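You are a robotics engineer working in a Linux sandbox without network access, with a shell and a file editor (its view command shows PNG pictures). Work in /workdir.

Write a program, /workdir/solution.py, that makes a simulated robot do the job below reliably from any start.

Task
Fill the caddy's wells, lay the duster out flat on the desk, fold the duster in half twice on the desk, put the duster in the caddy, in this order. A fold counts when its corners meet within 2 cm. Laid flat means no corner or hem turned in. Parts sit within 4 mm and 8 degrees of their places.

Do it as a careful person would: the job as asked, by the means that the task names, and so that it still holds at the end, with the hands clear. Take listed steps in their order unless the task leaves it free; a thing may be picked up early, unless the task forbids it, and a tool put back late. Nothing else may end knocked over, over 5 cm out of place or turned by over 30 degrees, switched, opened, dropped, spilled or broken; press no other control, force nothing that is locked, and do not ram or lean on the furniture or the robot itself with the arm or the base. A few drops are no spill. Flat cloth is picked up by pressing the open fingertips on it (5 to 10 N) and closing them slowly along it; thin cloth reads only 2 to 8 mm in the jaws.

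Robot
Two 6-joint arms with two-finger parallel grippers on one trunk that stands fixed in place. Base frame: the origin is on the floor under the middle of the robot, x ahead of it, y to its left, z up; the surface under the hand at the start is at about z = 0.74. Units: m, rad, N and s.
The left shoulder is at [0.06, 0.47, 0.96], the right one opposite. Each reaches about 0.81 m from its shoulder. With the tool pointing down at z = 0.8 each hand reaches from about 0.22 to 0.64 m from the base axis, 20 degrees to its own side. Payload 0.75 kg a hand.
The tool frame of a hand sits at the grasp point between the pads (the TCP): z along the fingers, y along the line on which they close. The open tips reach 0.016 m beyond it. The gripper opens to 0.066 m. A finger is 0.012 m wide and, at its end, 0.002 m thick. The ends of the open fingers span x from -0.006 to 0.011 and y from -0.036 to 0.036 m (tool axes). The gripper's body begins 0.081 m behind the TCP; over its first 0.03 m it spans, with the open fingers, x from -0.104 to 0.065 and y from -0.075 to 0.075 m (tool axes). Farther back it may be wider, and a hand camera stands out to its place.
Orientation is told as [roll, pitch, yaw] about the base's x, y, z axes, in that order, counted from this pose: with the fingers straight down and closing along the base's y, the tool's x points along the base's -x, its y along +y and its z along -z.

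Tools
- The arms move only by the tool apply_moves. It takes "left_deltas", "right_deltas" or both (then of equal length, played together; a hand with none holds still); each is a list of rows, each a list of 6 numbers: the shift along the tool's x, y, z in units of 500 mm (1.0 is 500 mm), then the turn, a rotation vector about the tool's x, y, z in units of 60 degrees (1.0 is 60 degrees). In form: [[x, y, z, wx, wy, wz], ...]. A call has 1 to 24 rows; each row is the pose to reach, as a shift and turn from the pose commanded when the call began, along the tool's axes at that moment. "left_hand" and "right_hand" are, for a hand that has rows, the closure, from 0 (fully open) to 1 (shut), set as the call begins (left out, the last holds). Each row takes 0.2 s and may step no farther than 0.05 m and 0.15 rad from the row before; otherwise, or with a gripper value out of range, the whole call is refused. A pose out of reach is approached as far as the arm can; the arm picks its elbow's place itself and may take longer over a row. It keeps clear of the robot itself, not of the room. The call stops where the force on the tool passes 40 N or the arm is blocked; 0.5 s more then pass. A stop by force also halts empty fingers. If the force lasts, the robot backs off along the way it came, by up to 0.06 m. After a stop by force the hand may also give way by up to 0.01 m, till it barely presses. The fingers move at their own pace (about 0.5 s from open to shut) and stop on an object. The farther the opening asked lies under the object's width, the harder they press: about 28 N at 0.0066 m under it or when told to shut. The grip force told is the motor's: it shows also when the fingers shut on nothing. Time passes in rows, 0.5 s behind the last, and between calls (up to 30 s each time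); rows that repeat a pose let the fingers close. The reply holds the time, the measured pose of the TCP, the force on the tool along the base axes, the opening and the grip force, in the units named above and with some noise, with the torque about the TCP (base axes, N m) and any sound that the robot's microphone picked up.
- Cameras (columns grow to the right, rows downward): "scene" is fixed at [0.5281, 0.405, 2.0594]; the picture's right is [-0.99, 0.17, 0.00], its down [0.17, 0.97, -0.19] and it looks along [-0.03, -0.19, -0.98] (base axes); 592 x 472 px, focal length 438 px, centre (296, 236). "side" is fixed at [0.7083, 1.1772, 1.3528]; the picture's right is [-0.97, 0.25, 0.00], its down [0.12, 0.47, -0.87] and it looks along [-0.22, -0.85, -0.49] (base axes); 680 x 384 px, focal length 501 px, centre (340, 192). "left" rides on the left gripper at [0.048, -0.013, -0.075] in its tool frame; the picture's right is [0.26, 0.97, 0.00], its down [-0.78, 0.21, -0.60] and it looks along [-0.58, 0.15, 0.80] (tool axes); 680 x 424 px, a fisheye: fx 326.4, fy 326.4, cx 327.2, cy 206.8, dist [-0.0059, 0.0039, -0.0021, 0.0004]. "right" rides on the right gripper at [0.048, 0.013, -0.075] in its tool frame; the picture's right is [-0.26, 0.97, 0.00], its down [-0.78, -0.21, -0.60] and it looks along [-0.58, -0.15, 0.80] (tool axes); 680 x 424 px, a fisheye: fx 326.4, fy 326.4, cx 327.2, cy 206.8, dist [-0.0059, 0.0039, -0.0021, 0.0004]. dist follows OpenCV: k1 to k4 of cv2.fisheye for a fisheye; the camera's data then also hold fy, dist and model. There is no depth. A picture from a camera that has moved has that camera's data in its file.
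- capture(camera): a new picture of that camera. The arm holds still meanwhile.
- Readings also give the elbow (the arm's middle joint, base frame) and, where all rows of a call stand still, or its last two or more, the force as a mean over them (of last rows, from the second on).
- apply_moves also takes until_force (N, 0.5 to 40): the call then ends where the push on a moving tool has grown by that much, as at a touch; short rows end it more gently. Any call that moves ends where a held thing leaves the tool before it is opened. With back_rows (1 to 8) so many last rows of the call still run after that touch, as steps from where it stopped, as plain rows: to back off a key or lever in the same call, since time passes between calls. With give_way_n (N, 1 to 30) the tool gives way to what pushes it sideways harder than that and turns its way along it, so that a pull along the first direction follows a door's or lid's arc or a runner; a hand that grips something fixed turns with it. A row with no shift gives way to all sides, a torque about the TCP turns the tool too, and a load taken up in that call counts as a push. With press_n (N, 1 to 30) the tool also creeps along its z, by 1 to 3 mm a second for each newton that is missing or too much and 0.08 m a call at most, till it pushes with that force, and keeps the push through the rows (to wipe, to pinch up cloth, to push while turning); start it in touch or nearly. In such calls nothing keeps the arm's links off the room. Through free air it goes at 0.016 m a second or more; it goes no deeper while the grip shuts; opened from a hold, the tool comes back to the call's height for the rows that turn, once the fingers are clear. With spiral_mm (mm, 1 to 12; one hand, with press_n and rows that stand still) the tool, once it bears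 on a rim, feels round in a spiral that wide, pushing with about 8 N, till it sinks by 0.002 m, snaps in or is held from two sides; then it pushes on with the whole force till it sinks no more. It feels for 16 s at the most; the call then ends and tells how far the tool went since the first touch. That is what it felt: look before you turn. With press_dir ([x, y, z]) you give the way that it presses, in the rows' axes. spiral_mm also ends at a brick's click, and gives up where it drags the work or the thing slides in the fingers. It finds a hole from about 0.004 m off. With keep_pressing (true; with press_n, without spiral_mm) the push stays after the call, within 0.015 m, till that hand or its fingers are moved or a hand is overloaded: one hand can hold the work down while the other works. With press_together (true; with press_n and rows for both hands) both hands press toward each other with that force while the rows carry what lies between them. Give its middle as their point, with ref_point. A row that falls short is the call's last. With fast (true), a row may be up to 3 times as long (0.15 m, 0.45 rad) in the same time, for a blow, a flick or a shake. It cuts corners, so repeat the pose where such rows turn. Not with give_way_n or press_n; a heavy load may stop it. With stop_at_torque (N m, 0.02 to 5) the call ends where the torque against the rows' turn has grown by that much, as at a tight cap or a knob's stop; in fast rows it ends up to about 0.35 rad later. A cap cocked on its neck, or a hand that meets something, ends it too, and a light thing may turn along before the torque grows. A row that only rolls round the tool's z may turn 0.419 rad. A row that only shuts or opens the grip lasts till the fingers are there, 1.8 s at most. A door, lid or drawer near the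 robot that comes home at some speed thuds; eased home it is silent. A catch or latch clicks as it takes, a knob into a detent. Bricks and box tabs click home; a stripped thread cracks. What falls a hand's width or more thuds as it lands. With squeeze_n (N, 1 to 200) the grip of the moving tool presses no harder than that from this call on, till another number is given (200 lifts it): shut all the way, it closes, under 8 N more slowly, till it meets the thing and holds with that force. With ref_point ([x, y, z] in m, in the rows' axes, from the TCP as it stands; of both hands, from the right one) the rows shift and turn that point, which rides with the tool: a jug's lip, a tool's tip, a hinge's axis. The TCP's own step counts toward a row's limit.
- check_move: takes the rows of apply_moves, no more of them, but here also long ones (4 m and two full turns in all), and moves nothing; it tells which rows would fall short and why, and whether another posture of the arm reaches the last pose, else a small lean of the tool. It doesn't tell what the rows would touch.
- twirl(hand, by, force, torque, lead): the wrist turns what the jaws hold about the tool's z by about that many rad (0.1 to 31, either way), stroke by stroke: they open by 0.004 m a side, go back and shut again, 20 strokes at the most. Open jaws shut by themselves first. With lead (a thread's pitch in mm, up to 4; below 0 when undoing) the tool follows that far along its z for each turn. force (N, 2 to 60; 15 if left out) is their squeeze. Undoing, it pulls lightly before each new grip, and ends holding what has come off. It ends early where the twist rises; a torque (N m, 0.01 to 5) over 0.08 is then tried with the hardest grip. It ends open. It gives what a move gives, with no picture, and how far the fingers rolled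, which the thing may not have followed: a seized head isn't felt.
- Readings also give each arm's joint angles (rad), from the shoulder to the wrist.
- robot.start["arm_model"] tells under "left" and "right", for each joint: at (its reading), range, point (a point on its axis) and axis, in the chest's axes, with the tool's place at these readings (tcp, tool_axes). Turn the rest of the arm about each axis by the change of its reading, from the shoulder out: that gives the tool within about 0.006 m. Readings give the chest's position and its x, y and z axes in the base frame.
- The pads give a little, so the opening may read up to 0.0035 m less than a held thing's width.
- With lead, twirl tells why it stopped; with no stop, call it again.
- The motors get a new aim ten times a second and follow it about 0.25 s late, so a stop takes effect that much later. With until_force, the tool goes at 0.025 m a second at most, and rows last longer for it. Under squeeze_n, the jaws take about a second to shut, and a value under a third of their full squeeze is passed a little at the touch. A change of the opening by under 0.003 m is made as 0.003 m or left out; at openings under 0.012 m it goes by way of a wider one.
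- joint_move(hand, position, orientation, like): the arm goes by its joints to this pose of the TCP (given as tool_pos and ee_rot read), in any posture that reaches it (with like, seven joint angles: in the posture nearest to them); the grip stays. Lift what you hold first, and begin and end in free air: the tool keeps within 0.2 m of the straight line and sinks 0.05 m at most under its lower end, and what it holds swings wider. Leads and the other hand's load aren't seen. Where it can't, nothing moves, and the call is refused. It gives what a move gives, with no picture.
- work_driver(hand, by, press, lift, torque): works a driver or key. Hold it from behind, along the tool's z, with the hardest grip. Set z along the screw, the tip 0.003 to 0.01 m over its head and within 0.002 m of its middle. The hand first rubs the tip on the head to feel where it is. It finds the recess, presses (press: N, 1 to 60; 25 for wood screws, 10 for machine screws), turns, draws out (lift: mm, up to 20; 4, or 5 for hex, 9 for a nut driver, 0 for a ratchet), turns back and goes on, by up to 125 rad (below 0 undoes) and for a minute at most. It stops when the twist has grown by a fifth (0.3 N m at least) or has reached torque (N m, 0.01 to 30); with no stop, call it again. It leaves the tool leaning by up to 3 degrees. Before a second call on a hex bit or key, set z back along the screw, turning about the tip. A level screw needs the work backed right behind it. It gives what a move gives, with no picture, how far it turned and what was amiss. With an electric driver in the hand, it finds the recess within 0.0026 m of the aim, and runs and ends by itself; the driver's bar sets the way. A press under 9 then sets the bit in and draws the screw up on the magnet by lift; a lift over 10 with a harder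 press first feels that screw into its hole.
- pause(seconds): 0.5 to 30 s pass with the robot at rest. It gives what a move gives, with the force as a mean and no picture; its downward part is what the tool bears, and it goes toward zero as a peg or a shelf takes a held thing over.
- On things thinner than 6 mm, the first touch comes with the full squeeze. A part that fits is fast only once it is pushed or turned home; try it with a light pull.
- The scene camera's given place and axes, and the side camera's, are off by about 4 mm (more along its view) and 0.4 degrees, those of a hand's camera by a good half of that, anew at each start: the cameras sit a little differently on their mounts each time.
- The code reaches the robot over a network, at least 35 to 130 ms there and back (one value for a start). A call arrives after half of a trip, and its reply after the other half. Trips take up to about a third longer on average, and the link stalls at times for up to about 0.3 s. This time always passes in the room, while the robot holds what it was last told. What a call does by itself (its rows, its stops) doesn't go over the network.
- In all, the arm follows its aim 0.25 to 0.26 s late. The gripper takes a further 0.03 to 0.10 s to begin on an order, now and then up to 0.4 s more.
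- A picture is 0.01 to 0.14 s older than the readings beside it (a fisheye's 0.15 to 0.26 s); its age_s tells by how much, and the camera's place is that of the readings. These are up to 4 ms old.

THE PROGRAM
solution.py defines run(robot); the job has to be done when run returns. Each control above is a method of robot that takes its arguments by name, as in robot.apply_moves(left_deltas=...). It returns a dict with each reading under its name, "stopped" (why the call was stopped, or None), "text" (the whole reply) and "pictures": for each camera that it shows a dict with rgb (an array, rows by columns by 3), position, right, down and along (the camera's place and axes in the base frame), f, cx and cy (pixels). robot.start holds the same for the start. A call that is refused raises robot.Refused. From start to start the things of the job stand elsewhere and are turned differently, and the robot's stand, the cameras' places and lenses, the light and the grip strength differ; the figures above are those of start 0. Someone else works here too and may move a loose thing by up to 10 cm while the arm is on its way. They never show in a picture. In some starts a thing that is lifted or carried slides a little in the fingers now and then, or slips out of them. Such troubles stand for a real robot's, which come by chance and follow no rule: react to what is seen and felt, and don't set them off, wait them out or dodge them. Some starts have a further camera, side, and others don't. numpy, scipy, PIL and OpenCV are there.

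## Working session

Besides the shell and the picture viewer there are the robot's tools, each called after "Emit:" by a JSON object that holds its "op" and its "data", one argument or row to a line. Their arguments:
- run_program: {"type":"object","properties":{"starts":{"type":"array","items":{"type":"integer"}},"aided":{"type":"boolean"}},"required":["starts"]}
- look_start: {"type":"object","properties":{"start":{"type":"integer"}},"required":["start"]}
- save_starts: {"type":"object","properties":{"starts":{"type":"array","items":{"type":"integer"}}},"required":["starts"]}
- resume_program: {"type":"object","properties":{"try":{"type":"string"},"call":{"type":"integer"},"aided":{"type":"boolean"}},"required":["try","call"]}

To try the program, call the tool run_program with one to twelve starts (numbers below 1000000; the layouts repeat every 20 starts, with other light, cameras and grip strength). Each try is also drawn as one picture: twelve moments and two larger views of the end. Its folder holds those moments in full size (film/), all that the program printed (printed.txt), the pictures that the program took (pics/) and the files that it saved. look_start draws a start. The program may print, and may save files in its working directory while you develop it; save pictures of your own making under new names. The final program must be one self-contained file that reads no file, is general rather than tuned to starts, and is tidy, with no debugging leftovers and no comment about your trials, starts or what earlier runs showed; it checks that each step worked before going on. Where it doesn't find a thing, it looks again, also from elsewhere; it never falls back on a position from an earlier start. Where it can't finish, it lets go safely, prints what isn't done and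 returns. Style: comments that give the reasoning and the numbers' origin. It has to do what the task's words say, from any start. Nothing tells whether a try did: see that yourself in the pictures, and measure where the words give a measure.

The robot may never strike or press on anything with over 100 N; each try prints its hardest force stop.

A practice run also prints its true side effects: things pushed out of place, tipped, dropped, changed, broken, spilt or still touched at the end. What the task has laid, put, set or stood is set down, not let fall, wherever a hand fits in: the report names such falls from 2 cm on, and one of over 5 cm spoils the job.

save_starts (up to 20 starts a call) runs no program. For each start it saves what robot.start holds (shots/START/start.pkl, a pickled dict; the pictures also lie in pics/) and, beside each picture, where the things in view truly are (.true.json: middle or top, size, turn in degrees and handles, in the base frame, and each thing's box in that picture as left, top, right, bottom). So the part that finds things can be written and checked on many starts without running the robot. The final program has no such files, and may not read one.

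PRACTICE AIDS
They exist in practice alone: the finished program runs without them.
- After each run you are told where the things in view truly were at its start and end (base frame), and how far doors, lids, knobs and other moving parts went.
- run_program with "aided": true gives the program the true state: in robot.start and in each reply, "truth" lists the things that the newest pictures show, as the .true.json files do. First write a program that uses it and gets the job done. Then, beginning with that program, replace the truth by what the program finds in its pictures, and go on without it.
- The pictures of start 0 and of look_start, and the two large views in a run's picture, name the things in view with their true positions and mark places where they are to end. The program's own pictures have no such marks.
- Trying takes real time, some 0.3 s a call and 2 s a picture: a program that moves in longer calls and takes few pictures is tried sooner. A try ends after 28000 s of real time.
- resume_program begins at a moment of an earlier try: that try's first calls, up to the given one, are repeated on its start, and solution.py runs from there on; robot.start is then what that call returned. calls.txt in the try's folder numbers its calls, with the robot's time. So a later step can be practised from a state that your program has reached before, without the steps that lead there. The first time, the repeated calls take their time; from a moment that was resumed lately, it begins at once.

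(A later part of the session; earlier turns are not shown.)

```bash
cd /workdir; cat src/30_camera.py src/35_solids.py src/40_survey.py
```

```text
# ---------------------------------------------------------------------------------------------
# Pictures
# ---------------------------------------------------------------------------------------------
def sample(image, pixels, border=0.0, nearest=False):
    """The image's values at an array of (column, row)."""
    pixels = np.asarray(pixels, np.float32)
    grid = pixels if pixels.ndim == 3 else pixels.reshape(1, -1, 2)
    values = cv2.remap(image, grid, None, cv2.INTER_NEAREST if nearest else cv2.INTER_LINEAR,
                       borderValue=(border,) * 3)
    return values.reshape(pixels.shape[:-1] + image.shape[2:])


def disc(radius):
    return cv2.getStructuringElement(cv2.MORPH_ELLIPSE, (2 * radius + 1, 2 * radius + 1))


def blobs(mask, least=1):
    """The connected parts of a mask, the largest first."""
    count, labels, stats, _ = cv2.connectedComponentsWithStats(mask.astype(np.uint8))
    order = sorted(range(1, count), key=lambda k: -stats[k, cv2.CC_STAT_AREA])
    return [labels == k for k in order if stats[k, cv2.CC_STAT_AREA] >= least]


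class Shot:
    """A picture with its camera. Colours are told relative to the white desk, which takes out
    the camera's cast and exposure."""

    def __init__(self, data, arm=None):
        self.arm = arm
        self.joints = arm.joints if arm else None
        u, _, vt = np.linalg.svd(np.array([data["right"], data["down"], data["along"]]).T)
        self.given = pose(data["position"], u @ vt)
        self.pose = self.given              # the Survey puts the true pose here
        self.focus = np.array([data["f"], data.get("fy", data["f"])])
        self.centre = np.array([data["cx"], data["cy"]]) - 0.5
        self.bend = data["dist"] if data.get("model") == "fisheye" else None
        rgb = cv2.GaussianBlur(np.asarray(data["rgb"], np.float32), (0, 0), 0.8) + 3
        self.colour = rgb / self.desk_colour(rgb)
        red, green, blue = cv2.split(self.colour)
        self.light = green
        self.white = np.minimum(np.minimum(red, green), blue)
        self.teal_depth = green - red
        self.teal = (green - red) / (green + red)
        self.yellow = (green - blue) / (green + blue)
        self.teal_light = np.where(cv2.erode(self.teal, disc(1)) > 0.12, green, np.nan).astype(np.float32)
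        # The robot is near black and without hue, as is the border of a fisheye's picture.
        most = np.maximum(np.maximum(red, green), blue)
        black = ((most < 0.42) & (most - self.white < 0.02 + 0.16 * most)).astype(np.uint8)
        black = cv2.morphologyEx(black, cv2.MORPH_OPEN, disc(3 if arm else 2))
        self.hidden = self.robot = cv2.dilate(black, disc(3 if arm else 2))

    def hide(self, things):
        """Take no edges from where these things are in the picture."""
        self.hidden = self.robot.copy()
        for thing in things:
            if thing.pose is not None:
                for points, _, inward in thing.outlines(thing.pose, self.pose[:3, 3]):
                    if ((points - self.pose[:3, 3]) @ self.pose[:3, 2]).min() > 0:
                        cv2.fillPoly(self.hidden, [np.int32(self.project(points - 0.002 * inward))], 1)

    def desk_colour(self, rgb):
        """Of all that lies where the desk is, the desk has the brightest weakest channel."""
        rows, columns = np.mgrid[0:rgb.shape[0]:4, 0:rgb.shape[1]:4]
        places = self.on_plane(np.dstack([columns, rows]), DESK_Z)
        there = (np.abs(places[..., 0] - 0.55) < 0.35) & (np.abs(places[..., 1] - 0.05) < 0.6)
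        colours = rgb[::4, ::4][there] if there.sum() > 300 else rgb.reshape(-1, 3)
        weakest = colours.min(axis=1)
        return np.median(colours[weakest > 0.78 * np.percentile(weakest, 96)], axis=0)

    def lens(self, angle):
        square = angle * angle
        k = self.bend
        return 1 + square * (k[0] + square * (k[1] + square * (k[2] + square * k[3])))

    def project(self, points, camera=None):
        camera = self.pose if camera is None else camera
        seen = (points - camera[:3, 3]) @ camera[:3, :3]
        if self.bend is None:
            scale = 1 / np.maximum(seen[..., 2], 1e-3)
        else:
            radius = norm(seen[..., :2]) + 1e-12
            angle = np.arctan2(radius, seen[..., 2])
            scale = angle * self.lens(np.minimum(angle, 1.6)) / radius
        return seen[..., :2] * scale[..., None] * self.focus + self.centre

    def rays(self, pixels):
        flat = (np.asarray(pixels, float) - self.centre) / self.focus
        radius = norm(flat)[..., None] + 1e-12
        if self.bend is None:
            angle = np.arctan(radius)
        else:
            angle = radius / self.lens(radius / self.lens(radius))
        return np.concatenate([flat / radius * np.sin(angle), np.cos(angle)], -1) @ self.pose[:3, :3].T

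    def on_plane(self, pixels, z):
        rays = self.rays(pixels)
        length = (z - self.pose[2, 3]) / np.minimum(rays[..., 2], -1e-3)
        return self.pose[:3, 3] + rays * length[..., None]

    def crossings(self, image, edge, reach, least, camera=None):
        """Look across each point of an edge for the image's steepest rise along its normal.
        Where the image is NaN, nothing counts.

        Gives which points found one, the pixels where, and the normals in the picture.
        """
        points, tangents, normals = edge
        pixels = self.project(points, camera)
        across = unit(self.project(points + 1e-4 * tangents, camera) - pixels)[:, ::-1] * [1, -1]
        across *= np.sign(((self.project(points + 1e-4 * normals, camera) - pixels)
                           * across).sum(1))[:, None]
        steps = np.arange(-reach - 1.5, reach + 1.51, 0.5)
        comb = pixels[:, None] + across[:, None] * steps[None, :, None]
        profile, hidden = sample(image, comb), sample(self.hidden, comb, 1, nearest=True)
        rise = np.where(hidden[:, 4:] | hidden[:, :-4], 0, np.nan_to_num(profile[:, 4:] - profile[:, :-4]))
        best = np.clip(rise.argmax(1), 1, rise.shape[1] - 2)
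        before, peak, after = (rise[np.arange(len(best)), best + k] for k in (-1, 0, 1))
        found = (peak > least) & (before > 0) & (after > 0) & (peak >= np.maximum(before, after))
        offset = steps[best + 2] + 0.25 * (before - after) / np.minimum(before - 2 * peak + after, -1e-9)
        return found, pixels + across * offset[:, None], across

    def shows(self, points, camera=None):
        return sample(self.hidden, self.project(points, camera), 1, nearest=True) == 0


class Plan:
    """A grid on a level plane, for seeing a picture from above. Rows run along x, columns along y."""

    def __init__(self, low, high, cell):
        self.low, self.cell = np.asarray(low, float), cell
        self.xy = np.dstack(np.meshgrid(np.arange(low[0], high[0], cell),
                                        np.arange(low[1], high[1], cell), indexing="ij"))

    def view(self, shot, image, z, border=0.0):
        points = np.dstack([self.xy, np.full(self.xy.shape[:2], z)])
        return sample(image, shot.project(points), border)

    def place(self, column_row):
        return self.low + np.asarray(column_row, float)[..., ::-1] * self.cell

    def pixel(self, xy):
        return ((np.asarray(xy)[..., :2] - self.low) / self.cell)[..., ::-1]


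# An edge is three arrays: points, tangents, and normals toward the side where the image is higher.
def straight_edge(a, b, normal, step, trim=0.0):
    a, b = np.asarray(a, float), np.asarray(b, float)
    count = max(3, int(norm(b - a) / step))
    parts = trim + (1 - 2 * trim) * (np.arange(count)[:, None] + 0.5) / count
    return a + parts * (b - a), np.tile(unit(b - a), (count, 1)), np.tile(normal, (count, 1))


def joined(edges):
    return tuple(np.vstack(part) for part in zip(*edges))


def carried(matrix, edge):
    return carry(matrix, edge[0]), edge[1] @ matrix[:3, :3].T, edge[2] @ matrix[:3, :3].T


def rectangle(centre, size):
    return np.asarray(centre) + np.array([[-1, -1], [1, -1], [1, 1], [-1, 1]]) * size / 2


def rim(centre, size, z, step):
    """The rim of a round (size: one diameter) or square hole, with normals pointing outward."""
    if len(size) == 1:
        angles = np.linspace(0, 2 * np.pi, int(np.pi * size[0] / step), endpoint=False)
        out = np.c_[np.cos(angles), np.sin(angles), 0 * angles]
        return np.r_[centre, z] + out * size[0] / 2, np.cross(UP, out), out
    corners = np.c_[rectangle(centre, size), np.full(4, z)]
    return joined(straight_edge(a, b, np.cross(unit(b - a), UP), step, 0.08)
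                  for a, b in zip(corners, np.roll(corners, -1, 0)))


def box_outline(size, eye, step, least_slant):
    """The outline of a box that stands on z = 0, seen from eye, with normals pointing inward.
    Edges of a face that is seen at less than a slant are left out: it mirrors the desk."""
    half, edges = np.asarray(size) / 2, []
    middle = UP * half[2]
    for k, si, sj in itertools.product(range(3), (-1, 1), (-1, 1)):
        i, j = (k + 1) % 3, (k + 2) % 3
        out = si * np.eye(3)[i] + sj * np.eye(3)[j]
        mid, along = middle + out * half, np.eye(3)[k] * half[k]
        slants = (unit((eye - mid) * np.abs(out)) * out)[[i, j]]
        if slants.min() <= 0 and slants.max() > least_slant:
            edges.append(straight_edge(mid - along, mid + along, -out, step, 0.04))
    return joined(edges)


# ---------------------------------------------------------------------------------------------
# Solids, for keeping the hands off what they aren't to touch
# ---------------------------------------------------------------------------------------------
def lattice(low, high, step):
    """Points that fill a box, no farther apart than step."""
    marks = [np.linspace(a, b, int(np.ceil((b - a) / step)) + 1) for a, b in zip(low, high)]
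    return np.array(list(itertools.product(*marks)))


# In the tool's frame: the fingers' rail, the block beside it, the camera, and the wrist's motors.
# The outer measures are the task's; their division was read from pictures of the hand.
HAND_BODY = np.vstack([lattice((-0.033, -0.078, -0.111), (0.033, 0.078, -0.081), 0.018),
                       lattice((-0.108, -0.026, -0.111), (-0.05, 0.026, -0.081), 0.018),
                       lattice((0.035, -0.032, -0.1), (0.066, 0.032, -0.068), 0.016),
                       lattice((-0.035, -0.035, -0.23), (0.035, 0.035, -0.13), 0.035)])
# A finger is a wedge, 12 by 2 mm at its end and about 40 by 42 mm at the rail.
FINGER = np.array([(x, y, TIP_LENGTH - back) for back in np.arange(0, 0.097, 0.008)
                   for x in (-0.006 - 0.1 * back, 0.006 + 0.2 * back) for y in (0, 0.002 + 0.42 * back)])


def hand_points(opening):
    finger = FINGER + [0, opening / 2, 0]
    return np.vstack([HAND_BODY, finger, finger * [1, -1, 1]])


class Solid:
    """A box or a cylinder. Its pose is that of its foot's middle."""

    def __init__(self, where, size, is_round=False):
        self.pose, self.size, self.is_round = where, np.asarray(size, float), is_round

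    def distance(self, points):
        out = np.abs(carry(inverse(self.pose), points) - UP * self.size[2] / 2)
        if self.is_round:
            out = np.stack([norm(out[..., :2]), 0 * out[..., 0], out[..., 2]], -1)
        out = out - self.size / 2
        return norm(np.maximum(out, 0)) + np.minimum(out.max(-1), 0)


def clearance(points, poses, solids):
    """The least distance to any of the solids that points get when carried through these poses."""
    swept = np.vstack([carry(where, points) for where in poses])
    return min([solid.distance(swept).min() for solid in solids], default=1.0)


# The slab that the arms are bolted to, with 5 mm to spare.
STAND = Solid(pose([-0.105, 0, 0.78]), (0.6, 1.4, 0.14))
DESK = Solid(pose([0.6, 0, 0]), (2, 3, DESK_Z))


# ---------------------------------------------------------------------------------------------
# The survey: where the desk and the caddy are, and how the joints and the cameras are off.
# The caddy's measures were taken from close pictures; its y axis points to the row of wells.
# ---------------------------------------------------------------------------------------------
DESK_SIZE = np.array([0.70, 1.20])
CADDY_SIZE = np.array([0.25, 0.276, 0.04])
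TRAY_MIDDLE, TRAY_SIZE = np.array([0.0, -0.034]), np.array([0.243, 0.202])
CADDY_FLOOR, RIM_Z = 0.005, DESK_Z + CADDY_SIZE[2]
WELLS = {"polish bottle": ((-0.0953, 0.104), (0.0403,)), "pot brush": ((-0.0268, 0.104), (0.0523,)),
         "pumice block": ((0.0407, 0.104), (0.029, 0.049)),
         "dry sponge": ((0.1002, 0.104), (0.033, 0.058))}
# The block with the wells, and the tray's three walls: the middle and the size of each.
CADDY_PARTS = (((0, 0.1025), (0.25, 0.071)), ((0, -0.1363), (0.25, 0.0035)),
               ((-0.1233, 0), (0.0035, 0.276)), ((0.1233, 0), (0.0035, 0.276)))
STAND_FRONT, STAND_TOP = 0.19, 0.92         # the slab that the arms are bolted to
CADDY_RIMS = joined([rim(middle, size, CADDY_SIZE[2], 0.004) for middle, size in WELLS.values()]
                    + [rim(TRAY_MIDDLE, TRAY_SIZE, CADDY_SIZE[2], 0.008)])
DESK_CORNERS = np.c_[rectangle((0, 0), DESK_SIZE), np.zeros(4)]
DESK_RIM = joined(straight_edge(DESK_CORNERS[a], DESK_CORNERS[b], normal, 0.02, 0.03)
                  for a, b, normal in ((0, 3, (1, 0, 0)), (3, 2, (0, -1, 0))))


def desk_margin(desk, points):
    """How far inside the desk's edges points lie."""
    return (DESK_SIZE / 2 - np.abs(points - desk[:2])).min(-1)


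class Survey:
    """A Kalman filter over edges seen in all cameras.

    The readings are off by a few degrees, but nearly all of that is a fixed offset in each joint.
    What is left (play in the gears: about 0.8 mm and 0.25 degrees) is fitted anew for each picture.
    """
    PARTS = {"left": slice(0, 12), "right": slice(12, 24), "scene": slice(24, 30),
             "caddy": slice(30, 33), "desk": slice(33, 36), "play": slice(36, 42)}

    def __init__(self, body):
        self.body = body
        hand = [0.04, 0.04, 0.04, 0.06, 0.06, 0.06, 0.0025, 0.0025, 0.004] + [0.004] * 3
        spread = np.r_[hand, hand, 0.004, 0.004, 0.008, [0.007] * 3,
                       0.02, 0.02, 0.1, 0.02, 0.02, 0.01, np.ones(6)]
        self.state, self.doubt = np.zeros(42), np.diag(spread ** 2)
        self.mounts = {arm: inverse(arm.read) @ Shot(body.robot.start["pictures"][arm.name]).given
                       for arm in body.arms}
        for arm in body.arms:
            # The task says that the fingertips lie only some millimetres from where they are read.
            joints = arm.solve(pose([0.42, 0.2 * arm.side, 0.85], tool_axes(0)))
            slope = np.zeros((3, 42))
            for k, step in enumerate(np.eye(6) * 1e-4):
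                moved = arm.forward(joints + step) - arm.forward(joints)
                slope[:, self.PARTS[arm.name].start + k] = moved[:3, 3] / 1e-4
            self.doubt = np.linalg.inv(np.linalg.inv(self.doubt) + slope.T @ slope / 0.005 ** 2)

    @property
    def caddy(self):
        return self.state[self.PARTS["caddy"]].copy()

    @property
    def desk(self):
        return self.state[self.PARTS["desk"]].copy()

    def reset(self, part, value, spread):
        where = self.PARTS[part]
        self.state[where] = value
        self.doubt[where, :] = self.doubt[:, where] = 0
        self.doubt[where, where] = np.diag(np.square(spread))

    def loosen(self, by):
        """The caddy may have been shifted by about so much."""
        where = self.PARTS["caddy"]
        self.doubt[where, where] += np.diag(np.square([by, by, 5 * by]))

    def camera(self, shot, state):
        if shot.arm is None:
            return shot.given @ nudge(state[self.PARTS["scene"]])
        mine = state[self.PARTS[shot.arm.name]]
        return (shot.arm.correction(shot.joints, mine[:6]) @ shot.given @ nudge(mine[6:])
                @ nudge(state[self.PARTS["play"]]))

    def hand(self, shot):
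        """The tool's true pose when a hand's picture was taken."""
        return shot.pose @ inverse(self.mount(shot.arm))

    def mount(self, arm):
        """The true pose of a hand's camera in the tool's frame."""
        return self.mounts[arm] @ nudge(self.state[self.PARTS[arm.name]][6:])

    def shoot(self, arm=None):
        name = arm.name if arm else "scene"
        shot = Shot(self.body.robot.capture(camera=name)["pictures"][name], arm)
        self.reset("play", 0, [0.0008] * 3 + [0.004] * 3)
        shot.pose = self.camera(shot, self.state)
        return shot

    def sightings(self, shot, state, reach, with_caddy):
        """Edge points found in a picture: (part, points in its frame, pixels, normals), and the
        share of the caddy's edges in view that was found."""
        camera, found, tally = self.camera(shot, state), [], np.zeros(2)
        caddy, desk = on_desk(state[self.PARTS["caddy"]]), on_desk(state[self.PARTS["desk"]])
        searches = [("desk", desk, DESK_RIM, shot.white, 0.1, reach)]
        if with_caddy:
            outline = box_outline(CADDY_SIZE, carry(inverse(caddy), camera[:3, 3]), 0.007,
                                  0.3 if shot.arm else 0)
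            # A ratio of colours finds the outline from afar; a difference isn't biased by blur.
            image, least = (shot.teal, 0.035) if reach > 3 else (shot.teal_depth, 0.02)
            searches.append(("caddy", caddy, outline, image, least, reach))
            # The rims lie about 10 mm from other edges; a wider search would mistake them.
            apart = 0.01 * shot.focus[0] / (camera[2, 3] - RIM_Z)
            if reach <= max(apart, 6):
                searches.append(("caddy", caddy, CADDY_RIMS, shot.teal_light, 0.03, min(reach, apart)))
        for part, frame, edge, image, least, span in searches:
            world = carried(frame, edge)
            good, pixels, across = shot.crossings(image, world, span, least, camera)
            if part == "desk":              # the stand can hide the desk's edge and pass for it
                rise = (STAND_TOP - DESK_Z) / max(camera[2, 3] - DESK_Z, STAND_TOP - DESK_Z)
                good &= world[0][:, 0] + rise * (camera[0, 3] - world[0][:, 0]) > STAND_FRONT + 0.02
                good &= sample(shot.white, pixels + 3 * across) > 0.6
            else:
                good &= sample(shot.teal, pixels + 3 * across) > 0.12 if edge is outline else True
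                tally += [good.sum(), shot.shows(world[0], camera).sum()] if edge is outline or shot.arm else 0
            found.append((part, edge[0][good], pixels[good], across[good]))
        return found, tally[0] / max(tally[1], 12)

    def misfit(self, shot, state, found):
        camera = self.camera(shot, state)
        return np.concatenate([
            ((shot.project(carry(on_desk(state[self.PARTS[part]]), points), camera) - pixels)
             * across).sum(1) for part, points, pixels, across in found])

    def fit(self, shot, reach, with_caddy=True):
        """Fit the state to a picture, looking for edges up to reach pixels away.

        Tells whether it fitted; if not, the state is left as it was.
        """
        names = [shot.arm.name, "play"] if shot.arm else ["scene"]
        free = np.r_[tuple(self.PARTS[name] for name in names + ["caddy", "desk"])]
        known, state = np.linalg.inv(self.doubt), self.state.copy()
        spans = [span for span in (45, 30, 20, 12, 6, 4, 3, 2) if span <= reach]
        for span in spans[:1] + spans:
            found, share = self.sightings(shot, state, span, with_caddy)
            misfit = self.misfit(shot, state, found)
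            if len(misfit) < 12:
                return False
            slope = np.zeros((len(misfit), len(state)))
            for k in free:
                moved = state.copy()
                moved[k] += 1e-5
                slope[:, k] = (self.misfit(shot, moved, found) - misfit) / 1e-5
            step = np.zeros(len(state))
            for _ in range(4):
                # Strays count little. Neighbours share their errors, so each counts as 1.5 px off.
                weight = 1 / (1 + ((misfit + slope @ step) / (span / 4)) ** 2) / 1.5 ** 2
                total = known + slope.T @ (slope * weight[:, None])
                step = -np.linalg.solve(total, slope.T @ (weight * misfit) + known @ (state - self.state))
            state += step
        change = state - self.state
        if (with_caddy and share < (0.42 if shot.arm else 0.55)) or change @ known @ change > 60:
            return False
        self.state, self.doubt = state, np.linalg.inv(total)
        shot.pose = self.camera(shot, state)
        for arm in self.body.arms:
            arm.offsets = state[self.PARTS[arm.name]][:6].copy()
        return True

    def find_desk(self, shot):
        """The desk's edge nearest to the robot and its two ends, as steps in brightness."""
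        plan = Plan((0.08, -0.9), (0.9, 1.1), 0.004)
        white = np.minimum(plan.view(shot, shot.white, DESK_Z, np.nan), 0.8)
        x, y = plan.xy[:, 0, 0], plan.xy[0, :, 1]
        rise = np.nan_to_num(white[2:] - white[:-2])[:, np.abs(y - 0.1) < 0.4].mean(1)
        front = x[1 + rise[x[1:-1] < 0.45].argmax()]
        rise = np.nan_to_num(white[:, 2:] - white[:, :-2])[np.abs(x - front - 0.3) < 0.27].mean(0)
        length = int(round(DESK_SIZE[1] / plan.cell))
        right = y[1 + (rise[:-length] - rise[length:]).argmax()]
        self.reset("desk", [front + DESK_SIZE[0] / 2, right + DESK_SIZE[1] / 2, 0], [0.03, 0.03, 0.01])

    def find_caddy(self, shot):
        """The large teal patch; of its four sides, the wells' one has the dark spots."""
        plan = Plan((0.1, -0.85), (1.05, 0.8), 0.003)
        teal = plan.view(shot, shot.teal, DESK_Z + CADDY_SIZE[2] / 2) > 0.14
        teal = cv2.morphologyEx(teal.astype(np.uint8), cv2.MORPH_OPEN, disc(2))
        patches = blobs(teal, 0.5 * CADDY_SIZE[0] * CADDY_SIZE[1] / plan.cell ** 2)
        if not patches:
            return False
        corners = cv2.boxPoints(cv2.minAreaRect(plan.xy[patches[0]].astype(np.float32)))
        spots = np.array([[*middle, CADDY_SIZE[2]] for middle, _ in WELLS.values()])
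        light = cv2.GaussianBlur(shot.light, (0, 0), 1.5)
        places = [np.r_[corners.mean(0), heading(corners[1] - corners[0]) + k * np.pi / 2]
                  for k in range(4)]
        best = min(places, key=lambda place: sample(
            light, shot.project(carry(on_desk(place), spots))).sum())
        self.reset("caddy", best, [0.02, 0.02, 0.1])
        return self.fit(shot, 12)
```

```bash
cd /workdir; cat src/45_outline.py src/47_things.py src/50_worker.py
```

```text
# ---------------------------------------------------------------------------------------------
# The duster's outline
# ---------------------------------------------------------------------------------------------
DUSTER_SIDE = 0.313                         # measured on the cloth lying flat
LAYER = 0.0045                              # how much each layer adds to a pile of it


def left_of(direction):
    return np.array([-direction[1], direction[0]])


def cloth_map(shot, plan, z):
    """Seen from above: 1 on cloth, -1 beside it, 0 where the picture doesn't tell.

    From above, nothing else has patches as yellow as 0.45, though the cloth's ridges may be as
    pale as 0.33; a pixel that is half desk has about 0.24. A hand's flat view pales it to 0.26.
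    """
    if shot.arm:
        cloth = np.clip((shot.yellow - 0.19) / 0.07, -1, 1)
    else:
        core = cv2.dilate((shot.yellow > 0.45).astype(np.uint8), disc(4))
        cloth = np.clip((shot.yellow * core - 0.24) / 0.1, -1, 1)
    return plan.view(shot, np.where(shot.hidden, 0, cloth).astype(np.float32), z)


class Tip:
    """A place where the outline juts out, as it does at a corner of the cloth."""

    def __init__(self, outline, index):
        self.index, self.xy = index, outline.points[index]
        near, far = (outline.points[(index + np.array([k, -k])) % len(outline.points)] - self.xy
                     for k in (12, 26))     # the outline has a point every 2 mm
        self.inward = unit(unit(near).sum(0))
        self.angle, wide = (np.arccos(unit(arms[0]) @ unit(arms[1])) for arms in (near, far))
        around = outline.inside & (norm(outline.plan.xy - self.xy) < 0.05)
        shade = outline.light[around]
        # A free corner is square, near its tip and farther in, and no pleat shades it.
        self.flaw = (abs(self.angle - np.pi / 2) + abs(wide - np.pi / 2)
                     + (3 * shade.std() / shade.mean() if len(shade) > 20 else 1))


class Outline:
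    """The duster as the scene camera shows it."""

    def __init__(self, shot, z=DESK_Z + LAYER):
        self.shot, self.z = shot, z
        self.plan = Plan((0.1, -0.75), (1.0, 0.95), 0.002)
        mask = (cloth_map(shot, self.plan, z) > 0).astype(np.uint8)
        mask = cv2.morphologyEx(mask, cv2.MORPH_CLOSE, disc(3))     # over gleams on its ridges
        patches = blobs(mask, 0.005 / self.plan.cell ** 2)
        self.found = bool(patches)
        if not patches:
            return
        mask = patches[0].astype(np.uint8)
        border = max(cv2.findContours(mask, cv2.RETR_EXTERNAL, cv2.CHAIN_APPROX_NONE)[0], key=len)
        self.inside = cv2.erode(mask, disc(3)) > 0
        self.light = self.plan.view(shot, shot.light, z)
        self.middle, self.area = self.plan.xy[mask > 0].mean(0), mask.sum() * self.plan.cell ** 2
        points = self.plan.place(border[:, 0])
        points = sum(np.roll(points, k, 0) for k in (-1, 0, 1)) / 3
        if cv2.contourArea(points.astype(np.float32), True) < 0:
            points = points[::-1]           # anticlockwise: the cloth lies to the left
        points = np.vstack([points, points[:1]])
        way = np.r_[0, np.cumsum(norm(np.diff(points, axis=0)))]
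        self.points = np.c_[tuple(np.interp(np.arange(0, way[-1], 0.002), way, c) for c in points.T)]
        back, ahead = (unit(np.roll(self.points, k, 0) - self.points) for k in (10, -10))
        bend = np.pi - np.arctan2(ahead[:, 0] * back[:, 1] - ahead[:, 1] * back[:, 0],
                                  (ahead * back).sum(1)) % (2 * np.pi)
        most = np.max([np.roll(bend, k) for k in range(-10, 11)], axis=0)
        peaks = np.flatnonzero((bend == most) & (bend > 0.8))
        self.tips = [Tip(self, k) for k in peaks[np.diff(peaks, prepend=-99) > 10]]

    def bulge(self, a, b):
        """How far the outline from one tip on to another swerves outward and inward."""
        count = (b.index - a.index) % len(self.points)
        across = (np.roll(self.points, -a.index, 0)[:count + 1] - a.xy) @ left_of(unit(b.xy - a.xy))
        return -across.min(), across.max()

    def quadrangle(self):
        """The corners (anticlockwise) of four lines fitted to the outline, and for each how far
        the cloth falls short of it."""
        corners = cv2.boxPoints(cv2.minAreaRect(self.points.astype(np.float32)))
        corners = corners[np.argsort([heading(corner - self.middle) for corner in corners])]
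        for _ in range(2):
            lines = []
            for a, b in zip(corners, np.roll(corners, -1, 0)):
                along = (self.points - a) @ (b - a) / norm(b - a) ** 2
                across = (self.points - a) @ left_of(unit(b - a))
                side = self.points[(np.abs(along - 0.5) < 0.4) & (np.abs(across) < 0.035)]
                if len(side) < 15:
                    return None, None
                fit = cv2.fitLine(side.astype(np.float32), cv2.DIST_HUBER, 0.002, 0.01, 0.01).ravel()
                lines.append(np.r_[left_of(fit), left_of(fit) @ fit[2:]])
            corners = np.array([np.linalg.lstsq(pair[:, :2], pair[:, 2], rcond=None)[0]
                                for pair in np.stack([np.roll(lines, 1, 0), lines], 1)])
        return corners, norm(self.points[:, None] - corners).min(0)

    def drawn(self, plan):
        return cloth_map(self.shot, plan, self.z)


def shift_seen(shot, desk, drawn, z, place, guess, reach):
    """How far off a hand's picture shows the piece of a drawn outline around a place, or None if
    it shows nothing like it within reach of the guess."""
    cells, spare = 35, int(reach / 0.001)
    here, there = (Plan(middle - half * 0.001, middle + (half + 0.5) * 0.001, 0.001)
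                   for middle, half in ((place, cells), (place + guess, cells + spare)))
    pattern = np.float32(drawn(here) * disc(cells))
    seen = cloth_map(shot, there, z) * (desk_margin(desk, there.xy) > 0)    # wood is yellow too
    told = cv2.matchTemplate(np.abs(seen), np.abs(pattern), cv2.TM_CCORR)
    match = cv2.matchTemplate(seen, pattern, cv2.TM_CCORR) / np.maximum(told, 0.25 * pattern.size)
    shifts = there.xy[cells:-cells, cells:-cells] - place
    # Along a straight hem all shifts fit alike; the one nearest to the guess is taken.
    best = np.unravel_index((match - 0.024 * (norm(shifts - guess) / reach) ** 2).argmax(), match.shape)
    return shifts[best] if match[best] > 0.72 else None


# ---------------------------------------------------------------------------------------------
# The four things that go into the wells
# ---------------------------------------------------------------------------------------------
def turned(*profile):
    """Points on a body of revolution with this profile of (radius, height)."""
    return np.array([[*(radius * toward(angle)), z] for radius, z in profile
                     for angle in np.linspace(0, 2 * np.pi, 48, endpoint=False)])


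def block(size):
    return lattice(np.multiply(size, (-0.5, -0.5, 0)), np.multiply(size, (0.5, 0.5, 1)), 1.0)


def silhouette(points, eye, count=60):
    """The outline of a convex body seen from eye, as an edge with normals pointing inward."""
    middle = points.mean(0)
    axes = np.linalg.svd((middle - eye)[None])[2]
    seen = (points - eye) @ axes.T
    flat = (seen[:, 1:] / np.abs(seen[:, :1])).astype(np.float32)
    hull = cv2.convexHull(flat, returnPoints=False)[:, 0]
    hull = np.r_[hull, hull[0]]
    way = np.r_[0, np.cumsum(norm(np.diff(flat[hull], axis=0)))]
    marks = (np.arange(count) + 0.5) / count * way[-1]
    on = np.c_[tuple(np.interp(marks, way, column) for column in points[hull].T)]
    return on, unit(np.diff(points[hull], axis=0))[np.searchsorted(way, marks) - 1], unit(middle - on)


def likeness(shot, colour):
    """An image that is about 1 on this colour and about 0 on the desk, the caddy and the others.

    Measured as (teal, yellow): blue (0.17, -0.22), tan (-0.11, 0.2), the sponge's pink
    (-0.21, -0.07) and green (0.24, 0.15), the caddy (0.24, 0), the duster (-0.08, 0.45).
    """
    teal, yellow = shot.teal, shot.yellow
    if colour == "blue":
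        image = np.minimum(-yellow, 2 * teal) / 0.2
    elif colour == "tan":
        image = np.minimum(yellow / 0.2, 1.5 - teal / 0.1)
    elif colour == "sponge":
        image = np.maximum(np.minimum(-teal, 0.1 - yellow) / 0.2, np.minimum(teal, yellow) / 0.12)
        image = cv2.morphologyEx(image, cv2.MORPH_CLOSE, disc(3))   # the seam between the colours
    elif colour == "grey":                  # without hue, and 15 to 50 % darker than the desk
        image = np.clip((1.05 - shot.light) / 0.4, 0, 1.5) * np.clip(1.2 - np.hypot(teal, yellow) / 0.15, 0, 1)
    else:
        image = shot.white * 1.5            # white: told from the desk only by its shadow
    return np.clip(image, 0, 1.5).astype(np.float32)


class Thing(Solid):
    """Parts are (colour, points of a convex body), the one that is easiest to find first."""

    def __init__(self, name, size, hold, parts=None, colour=None):
        super().__init__(None, size, parts is not None)
        self.name, self.hold = name, hold   # hold: how high above its foot it is gripped
        self.parts = parts or [(colour, block(size))]
        self.points = np.vstack([points for _, points in self.parts])
        self.squash = np.ones(3)
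        self.in_well = self.at_rest = False
        self.held = self.held_width = None  # its pose in the tool's frame, and the opening on it

    def outlines(self, where, eye):
        return [silhouette(carry(where, points * self.squash), eye) for _, points in self.parts]

    def open_outlines(self, where, shot):
        """Its parts' outlines, without what runs over another part or is down in the well."""
        edges = self.outlines(where, shot.pose[:3, 3])
        rings = [shot.project(points).astype(np.float32) for points, _, _ in edges]
        for k, (colour, _) in enumerate(self.parts):
            shows = edges[k][0][:, 2] > (RIM_Z + 0.002 if self.in_well else 0)
            if len(edges) == 2 and colour != "blue":
                shows &= [cv2.pointPolygonTest(rings[1 - k], pixel.tolist(), True) < -1
                          for pixel in rings[k]]
            edges[k] = tuple(part[shows] for part in edges[k])
        return edges

    def filling(self, where):
        return carry(where, lattice(self.size * (-0.5, -0.5, 0), self.size * (0.5, 0.5, 1), 0.015)
                     if not self.is_round else self.points[::4])

    def rests(self):
        """The ways in which it can stand or lie on a level top, standing first."""
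        tips = [np.eye(3), about_y(np.pi / 2)] + [turn([np.pi / 2, 0, 0])] * (not self.is_round)
        for k, tip in enumerate(tips):
            yaws = np.arange(0, 2 * np.pi if self.is_round else np.pi, np.pi / 16)
            for yaw in yaws[:1] if self.is_round and k == 0 else yaws:
                axes = about_z(yaw) @ tip
                yield pose(-UP * (self.points @ axes[2]).min(), axes), k == 0

    def spots(self, shot, desk):
        """Where the scene camera sees patches of its colour on the desk, the likeliest first."""
        colour, points = self.parts[0]
        z = DESK_Z + points[:, 2].mean()
        plan = Plan(desk[:2] - DESK_SIZE / 2 - 0.03, desk[:2] + DESK_SIZE / 2 + 0.03, 0.003)
        if colour == "grey":
            # Shadows are grey, too, but they lie beside something dark or coloured. In the caddy
            # it shows as a gap in the teal.
            plain = (np.hypot(shot.teal, shot.yellow) < 0.04).astype(np.uint8)
            dark = cv2.morphologyEx(shot.white, cv2.MORPH_BLACKHAT, disc(11)) / 0.2
            image = np.maximum(np.minimum(dark, 1) * cv2.erode(plain, disc(3)), cv2.morphologyEx(
                cv2.morphologyEx(plain, cv2.MORPH_OPEN, disc(3)), cv2.MORPH_TOPHAT, disc(14))
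                * (cv2.blur(shot.teal, (31, 31)) > 0.13))
        else:
            image = likeness(shot, colour)
        counts = (shot.hidden == 0) & (cv2.dilate(shot.yellow, disc(6)) < 0.38)
        if colour in ("grey", "tan"):       # as are the steel table and the floor
            rows, columns = np.indices(image.shape)
            behind = shot.on_plane(np.dstack([columns, rows]), DESK_Z)[..., :2]
            counts &= (np.abs(behind - desk[:2]) < DESK_SIZE / 2 - 0.008).all(-1)
        image = cv2.GaussianBlur(plan.view(shot, (image * counts).astype(np.float32), z), (0, 0), 3)
        found = []
        while image.max() > 0.15 and len(found) < 4:
            near = norm(plan.xy - plan.xy[np.unravel_index(image.argmax(), image.shape)]) < 0.04
            found.append(np.r_[plan.xy[near & (image > 0.6 * image.max())].mean(0), z])
            image[near] = 0
        return found

    def search(self, shot, point, floor, reach=0.03):
        """Try all rests on a top at height floor, at all shifts about the sight line to a point."""
        tries = []
        images = [np.minimum(likeness(shot, colour), 1) for colour, _ in self.parts]
        shifts = lattice((-reach, -reach, 0), (reach, reach, 0), 0.003)
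        for rest, stands in self.rests():
            key = carry(rest, self.parts[0][1].mean(0))
            where = shifted(rest, np.r_[point[:2] - key[:2], floor])
            score = np.zeros(len(shifts))
            for image, (points, _, inward) in zip(images, self.open_outlines(where, shot)):
                if not len(points):
                    continue
                places = points[::2] + shifts[:, None]
                inside, outside = (shot.project(places + side * inward[::2]) for side in (0.003, -0.003))
                rise = np.clip(sample(image, inside) - sample(image, outside), -0.2, 0.4)
                score += np.where(sample(shot.hidden, outside, 1, nearest=True), 0.05, rise).sum(1)
            tries.append((score.max(), shifted(where, shifts[score.argmax()]), stands))
        tries.sort(key=lambda entry: -entry[0])
        tries = [entry for entry in tries if entry[2]][:6] + [entry for entry in tries if not entry[2]][:6]
        fits = [(*self.fit_resting(shot, where, 6), stands) for _, where, stands in tries]
        return max(fits, key=lambda fit: fit[1] + 0.05 * fit[2])[:2]

    def fit_resting(self, shot, where, reach):
        middle = pose(carry(where, UP * self.size[2] / 2))
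        return self.fit(shot, where, middle, (0.01, 0.01, 0.001, 0.002, 0.002, 0.3), reach)

    def fit(self, shot, where, pivot, spread, reach, least=0.07):
        """Fit a pose to the picture, shifting and turning it by about spread in the pivot's axes.

        Gives the pose and the share of the outline in view that the picture bears out.
        """
        images = [likeness(shot, colour) for colour, _ in self.parts]
        change, stiff = np.zeros(6), np.diag(1 / np.square(spread))
        spans = [span for span in (30, 20, 12, 6, 4, 3) if span <= reach]
        for span in spans[:1] + spans + spans[-1:]:
            moved = pivot @ nudge(change) @ inverse(pivot) @ where
            found, shares = [], []
            for image, edge in zip(images, self.open_outlines(moved, shot)):
                if not len(edge[0]):
                    continue
                good, pixels, across = shot.crossings(image, edge, span, least)
                found.append((edge[0][good], pixels[good], across[good]))
                shares.append(good.sum() / max(shot.shows(edge[0]).sum(), 20))
            points, pixels, across = joined(found)
            if len(points) < 8:
                return where, 0.0
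            local = carry(inverse(pivot @ nudge(change)), points)
            misfits = [((shot.project(carry(pivot @ nudge(change + step), local)) - pixels) * across).sum(1)
                       for step in np.vstack([np.zeros(6), 1e-5 * np.eye(6)])]
            misfit, slope = misfits[0], (np.array(misfits[1:]) - misfits[0]).T / 1e-5
            step = np.zeros(6)
            for _ in range(4):              # weighted as in Survey.fit
                weight = 1 / (1 + ((misfit + slope @ step) / (span / 3)) ** 2) / 1.5 ** 2
                step = -np.linalg.solve(stiff + slope.T @ (slope * weight[:, None]),
                                        slope.T @ (weight * misfit) + stiff @ change)
            change = change + step
        return pivot @ nudge(change) @ inverse(pivot) @ where, 0.7 * shares[0] + 0.3 * shares[-1]


def the_things():
    """Their measures were taken from close pictures. The short ones come first, so that the
    hand doesn't have to work beside the tall ones."""
    return [Thing("pumice block", (0.0254, 0.0454, 0.07), 0.058, colour="grey"),
            Thing("pot brush", (0.05, 0.05, 0.073), 0.059,
                  [("tan", turned((0.0255, 0), (0.0252, 0.032), (0.014, 0.043))),
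                   ("tan", turned((0.012, 0.042), (0.0163, 0.052), (0.0163, 0.066), (0.009, 0.0735)))]),
            Thing("dry sponge", (0.03, 0.055, 0.085), 0.066, colour="sponge"),
            Thing("polish bottle", (0.038, 0.038, 0.114), 0.072,
                  [("blue", turned((0.012, 0.097), (0.012, 0.114))),
                   ("white", turned((0.018, 0), (0.019, 0.002), (0.019, 0.084), (0.017, 0.09), (0.011, 0.097)))])]


# ---------------------------------------------------------------------------------------------
# Getting about and looking
# ---------------------------------------------------------------------------------------------
CLEAR_Z = 0.93                              # empty fingers pass over the tallest thing (0.86) here


class Worker:
    def __init__(self, robot):
        self.body = Body(robot)
        self.survey = Survey(self.body)
        self.left, self.right = self.body.arms
        self.things = the_things()
        self.cloth = None                   # the duster's outline, as last seen
        self.home = None                    # where the caddy was found

    def well(self, thing):
        """The pose that a thing has in its well."""
        return on_desk(self.survey.caddy) @ pose([*WELLS[thing.name][0], CADDY_FLOOR])

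    def others(self, but=None):
        """The things whose places are known; those in wells go with the caddy."""
        for thing in self.things:
            if thing.in_well and thing is not but:
                thing.pose = self.well(thing)
        return [thing for thing in self.things if thing is not but and thing.pose is not None]

    def obstacles(self, but=None):
        return self.others(but) + [STAND] + [
            Solid(on_desk(self.survey.caddy) @ pose([*middle, 0]), (*size, CADDY_SIZE[2])) for middle, size in CADDY_PARTS]

    def rise(self, arm, z=CLEAR_Z):
        target = arm.over(arm.pose, z)
        if arm.pose[2, 3] < z - 0.015 and target is not None:
            self.body.go({arm: target}, step=0.04)

    def travel(self, arm, target):
        """Take an empty hand to a pose, over everything on the desk."""
        over = arm.over(target, CLEAR_Z)
        self.rise(arm)
        self.body.swing(arm, target if over is None else over)
        self.body.go({arm: target}, rest=1)

    def park(self, *arms):
        """Fold the arms over the stand, where they hide nothing from the scene camera."""
        for arm in arms:
            home = pose([0.13, 0.23 * arm.side, 1.08], tool_axes(-2.2 * arm.side))
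            if gap(arm.pose, home)[0] > 0.05:
                self.rise(arm, 1.0)
                self.body.swing(arm, home)

    def gaze(self, arm, eye, target, yaw):
        """The tool pose that has its camera at eye and shows target just above the fingers."""
        axes = tool_axes(yaw)
        free_view = axes @ unit(np.array([-0.3, 0.08 * arm.side, 0.95]))
        sight = unit(np.asarray(target) - eye)
        axes = turn(unit(np.cross(free_view, sight)) * np.arccos(free_view @ sight)) @ axes
        return pose(eye - axes @ self.survey.mounts[arm][:3, 3], axes)

    def look(self, arm, target, back, height, yaw, reach=12, with_caddy=False):
        """Take a picture of a point with a hand's camera, from so far back toward the shoulder
        (more, if the arm needs it) and so high over it. Yaw counts from the arm's own heading."""
        out = heading(np.asarray(target) - arm.shoulder)
        for more in np.arange(0, 0.7, 0.02):
            eye = target + np.r_[-(back + more) * toward(out), height]
            view = self.gaze(arm, eye, target, out + yaw)
            if arm.reaches(view):
                break
        self.travel(arm, view)
        shot = self.survey.shoot(arm)
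        shot.hide(self.others())
        shot.fitted = self.survey.fit(shot, reach, with_caddy)
        return shot

    def see_caddy(self, arm, doubt):
        """Take a hand's picture and fit the caddy to it, which may be off by about doubt."""
        shot = self.survey.shoot(arm)
        shot.hide(self.others())
        self.survey.loosen(doubt)
        shot.fitted = any(self.survey.fit(shot, reach) for reach in (12, 30))
        return shot

    def overview(self):
        """With the arms out of the way, see where the caddy and the duster are now."""
        self.park(self.left, self.right)
        shot = self.survey.shoot()
        shot.hide([thing for thing in self.others() if thing.in_well])
        self.survey.loosen(0.003)
        if not self.survey.fit(shot, 6):
            self.find_caddy()
        shot.hide([])
        self.cloth = Outline(shot)
        return shot

    def find_caddy(self):
        """Find the caddy anew, with nothing taken for granted about its place."""
        self.park(self.left, self.right)
        for _ in range(3):
            if self.survey.find_caddy(self.survey.shoot()):
                return
        raise Trouble("the caddy isn't to be seen")

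    def calibrate(self):
        """Show the caddy and the desk's edges to each hand from postures that differ in all joints."""
        self.park(self.left, self.right)
        self.survey.find_desk(self.survey.shoot())
        self.find_caddy()
        views = {self.right: ((0.12, 0.36, 0.0), (0.05, 0.3, 1.0), (0.28, 0.27, -0.2), (0.05, 0.3, -1.0)),
                 self.left: ((0.25, 0.38, 0.0), (0.3, 0.27, -0.5), (0.2, 0.3, 0.7))}
        for arm, looks in views.items():
            fitted = 0
            for back, height, yaw in looks:
                middle = np.r_[self.survey.caddy[:2], DESK_Z + CADDY_SIZE[2]]
                fitted += self.look(arm, middle, back, height, yaw, 20 if fitted else 45, True).fitted
            if fitted < 2:
                raise Trouble(f"the {arm.name} hand's camera doesn't make out the caddy")
            if arm is self.left:            # its own part of the desk, too
                corner = carry(on_desk(self.survey.desk), DESK_CORNERS[3] + [0.15, -0.15, 0])
                self.look(arm, np.maximum(corner, [0.4, 0.45, 0]), 0.0, 0.36, 1.4, 20)
            self.park(arm)
        self.home = self.survey.caddy
```

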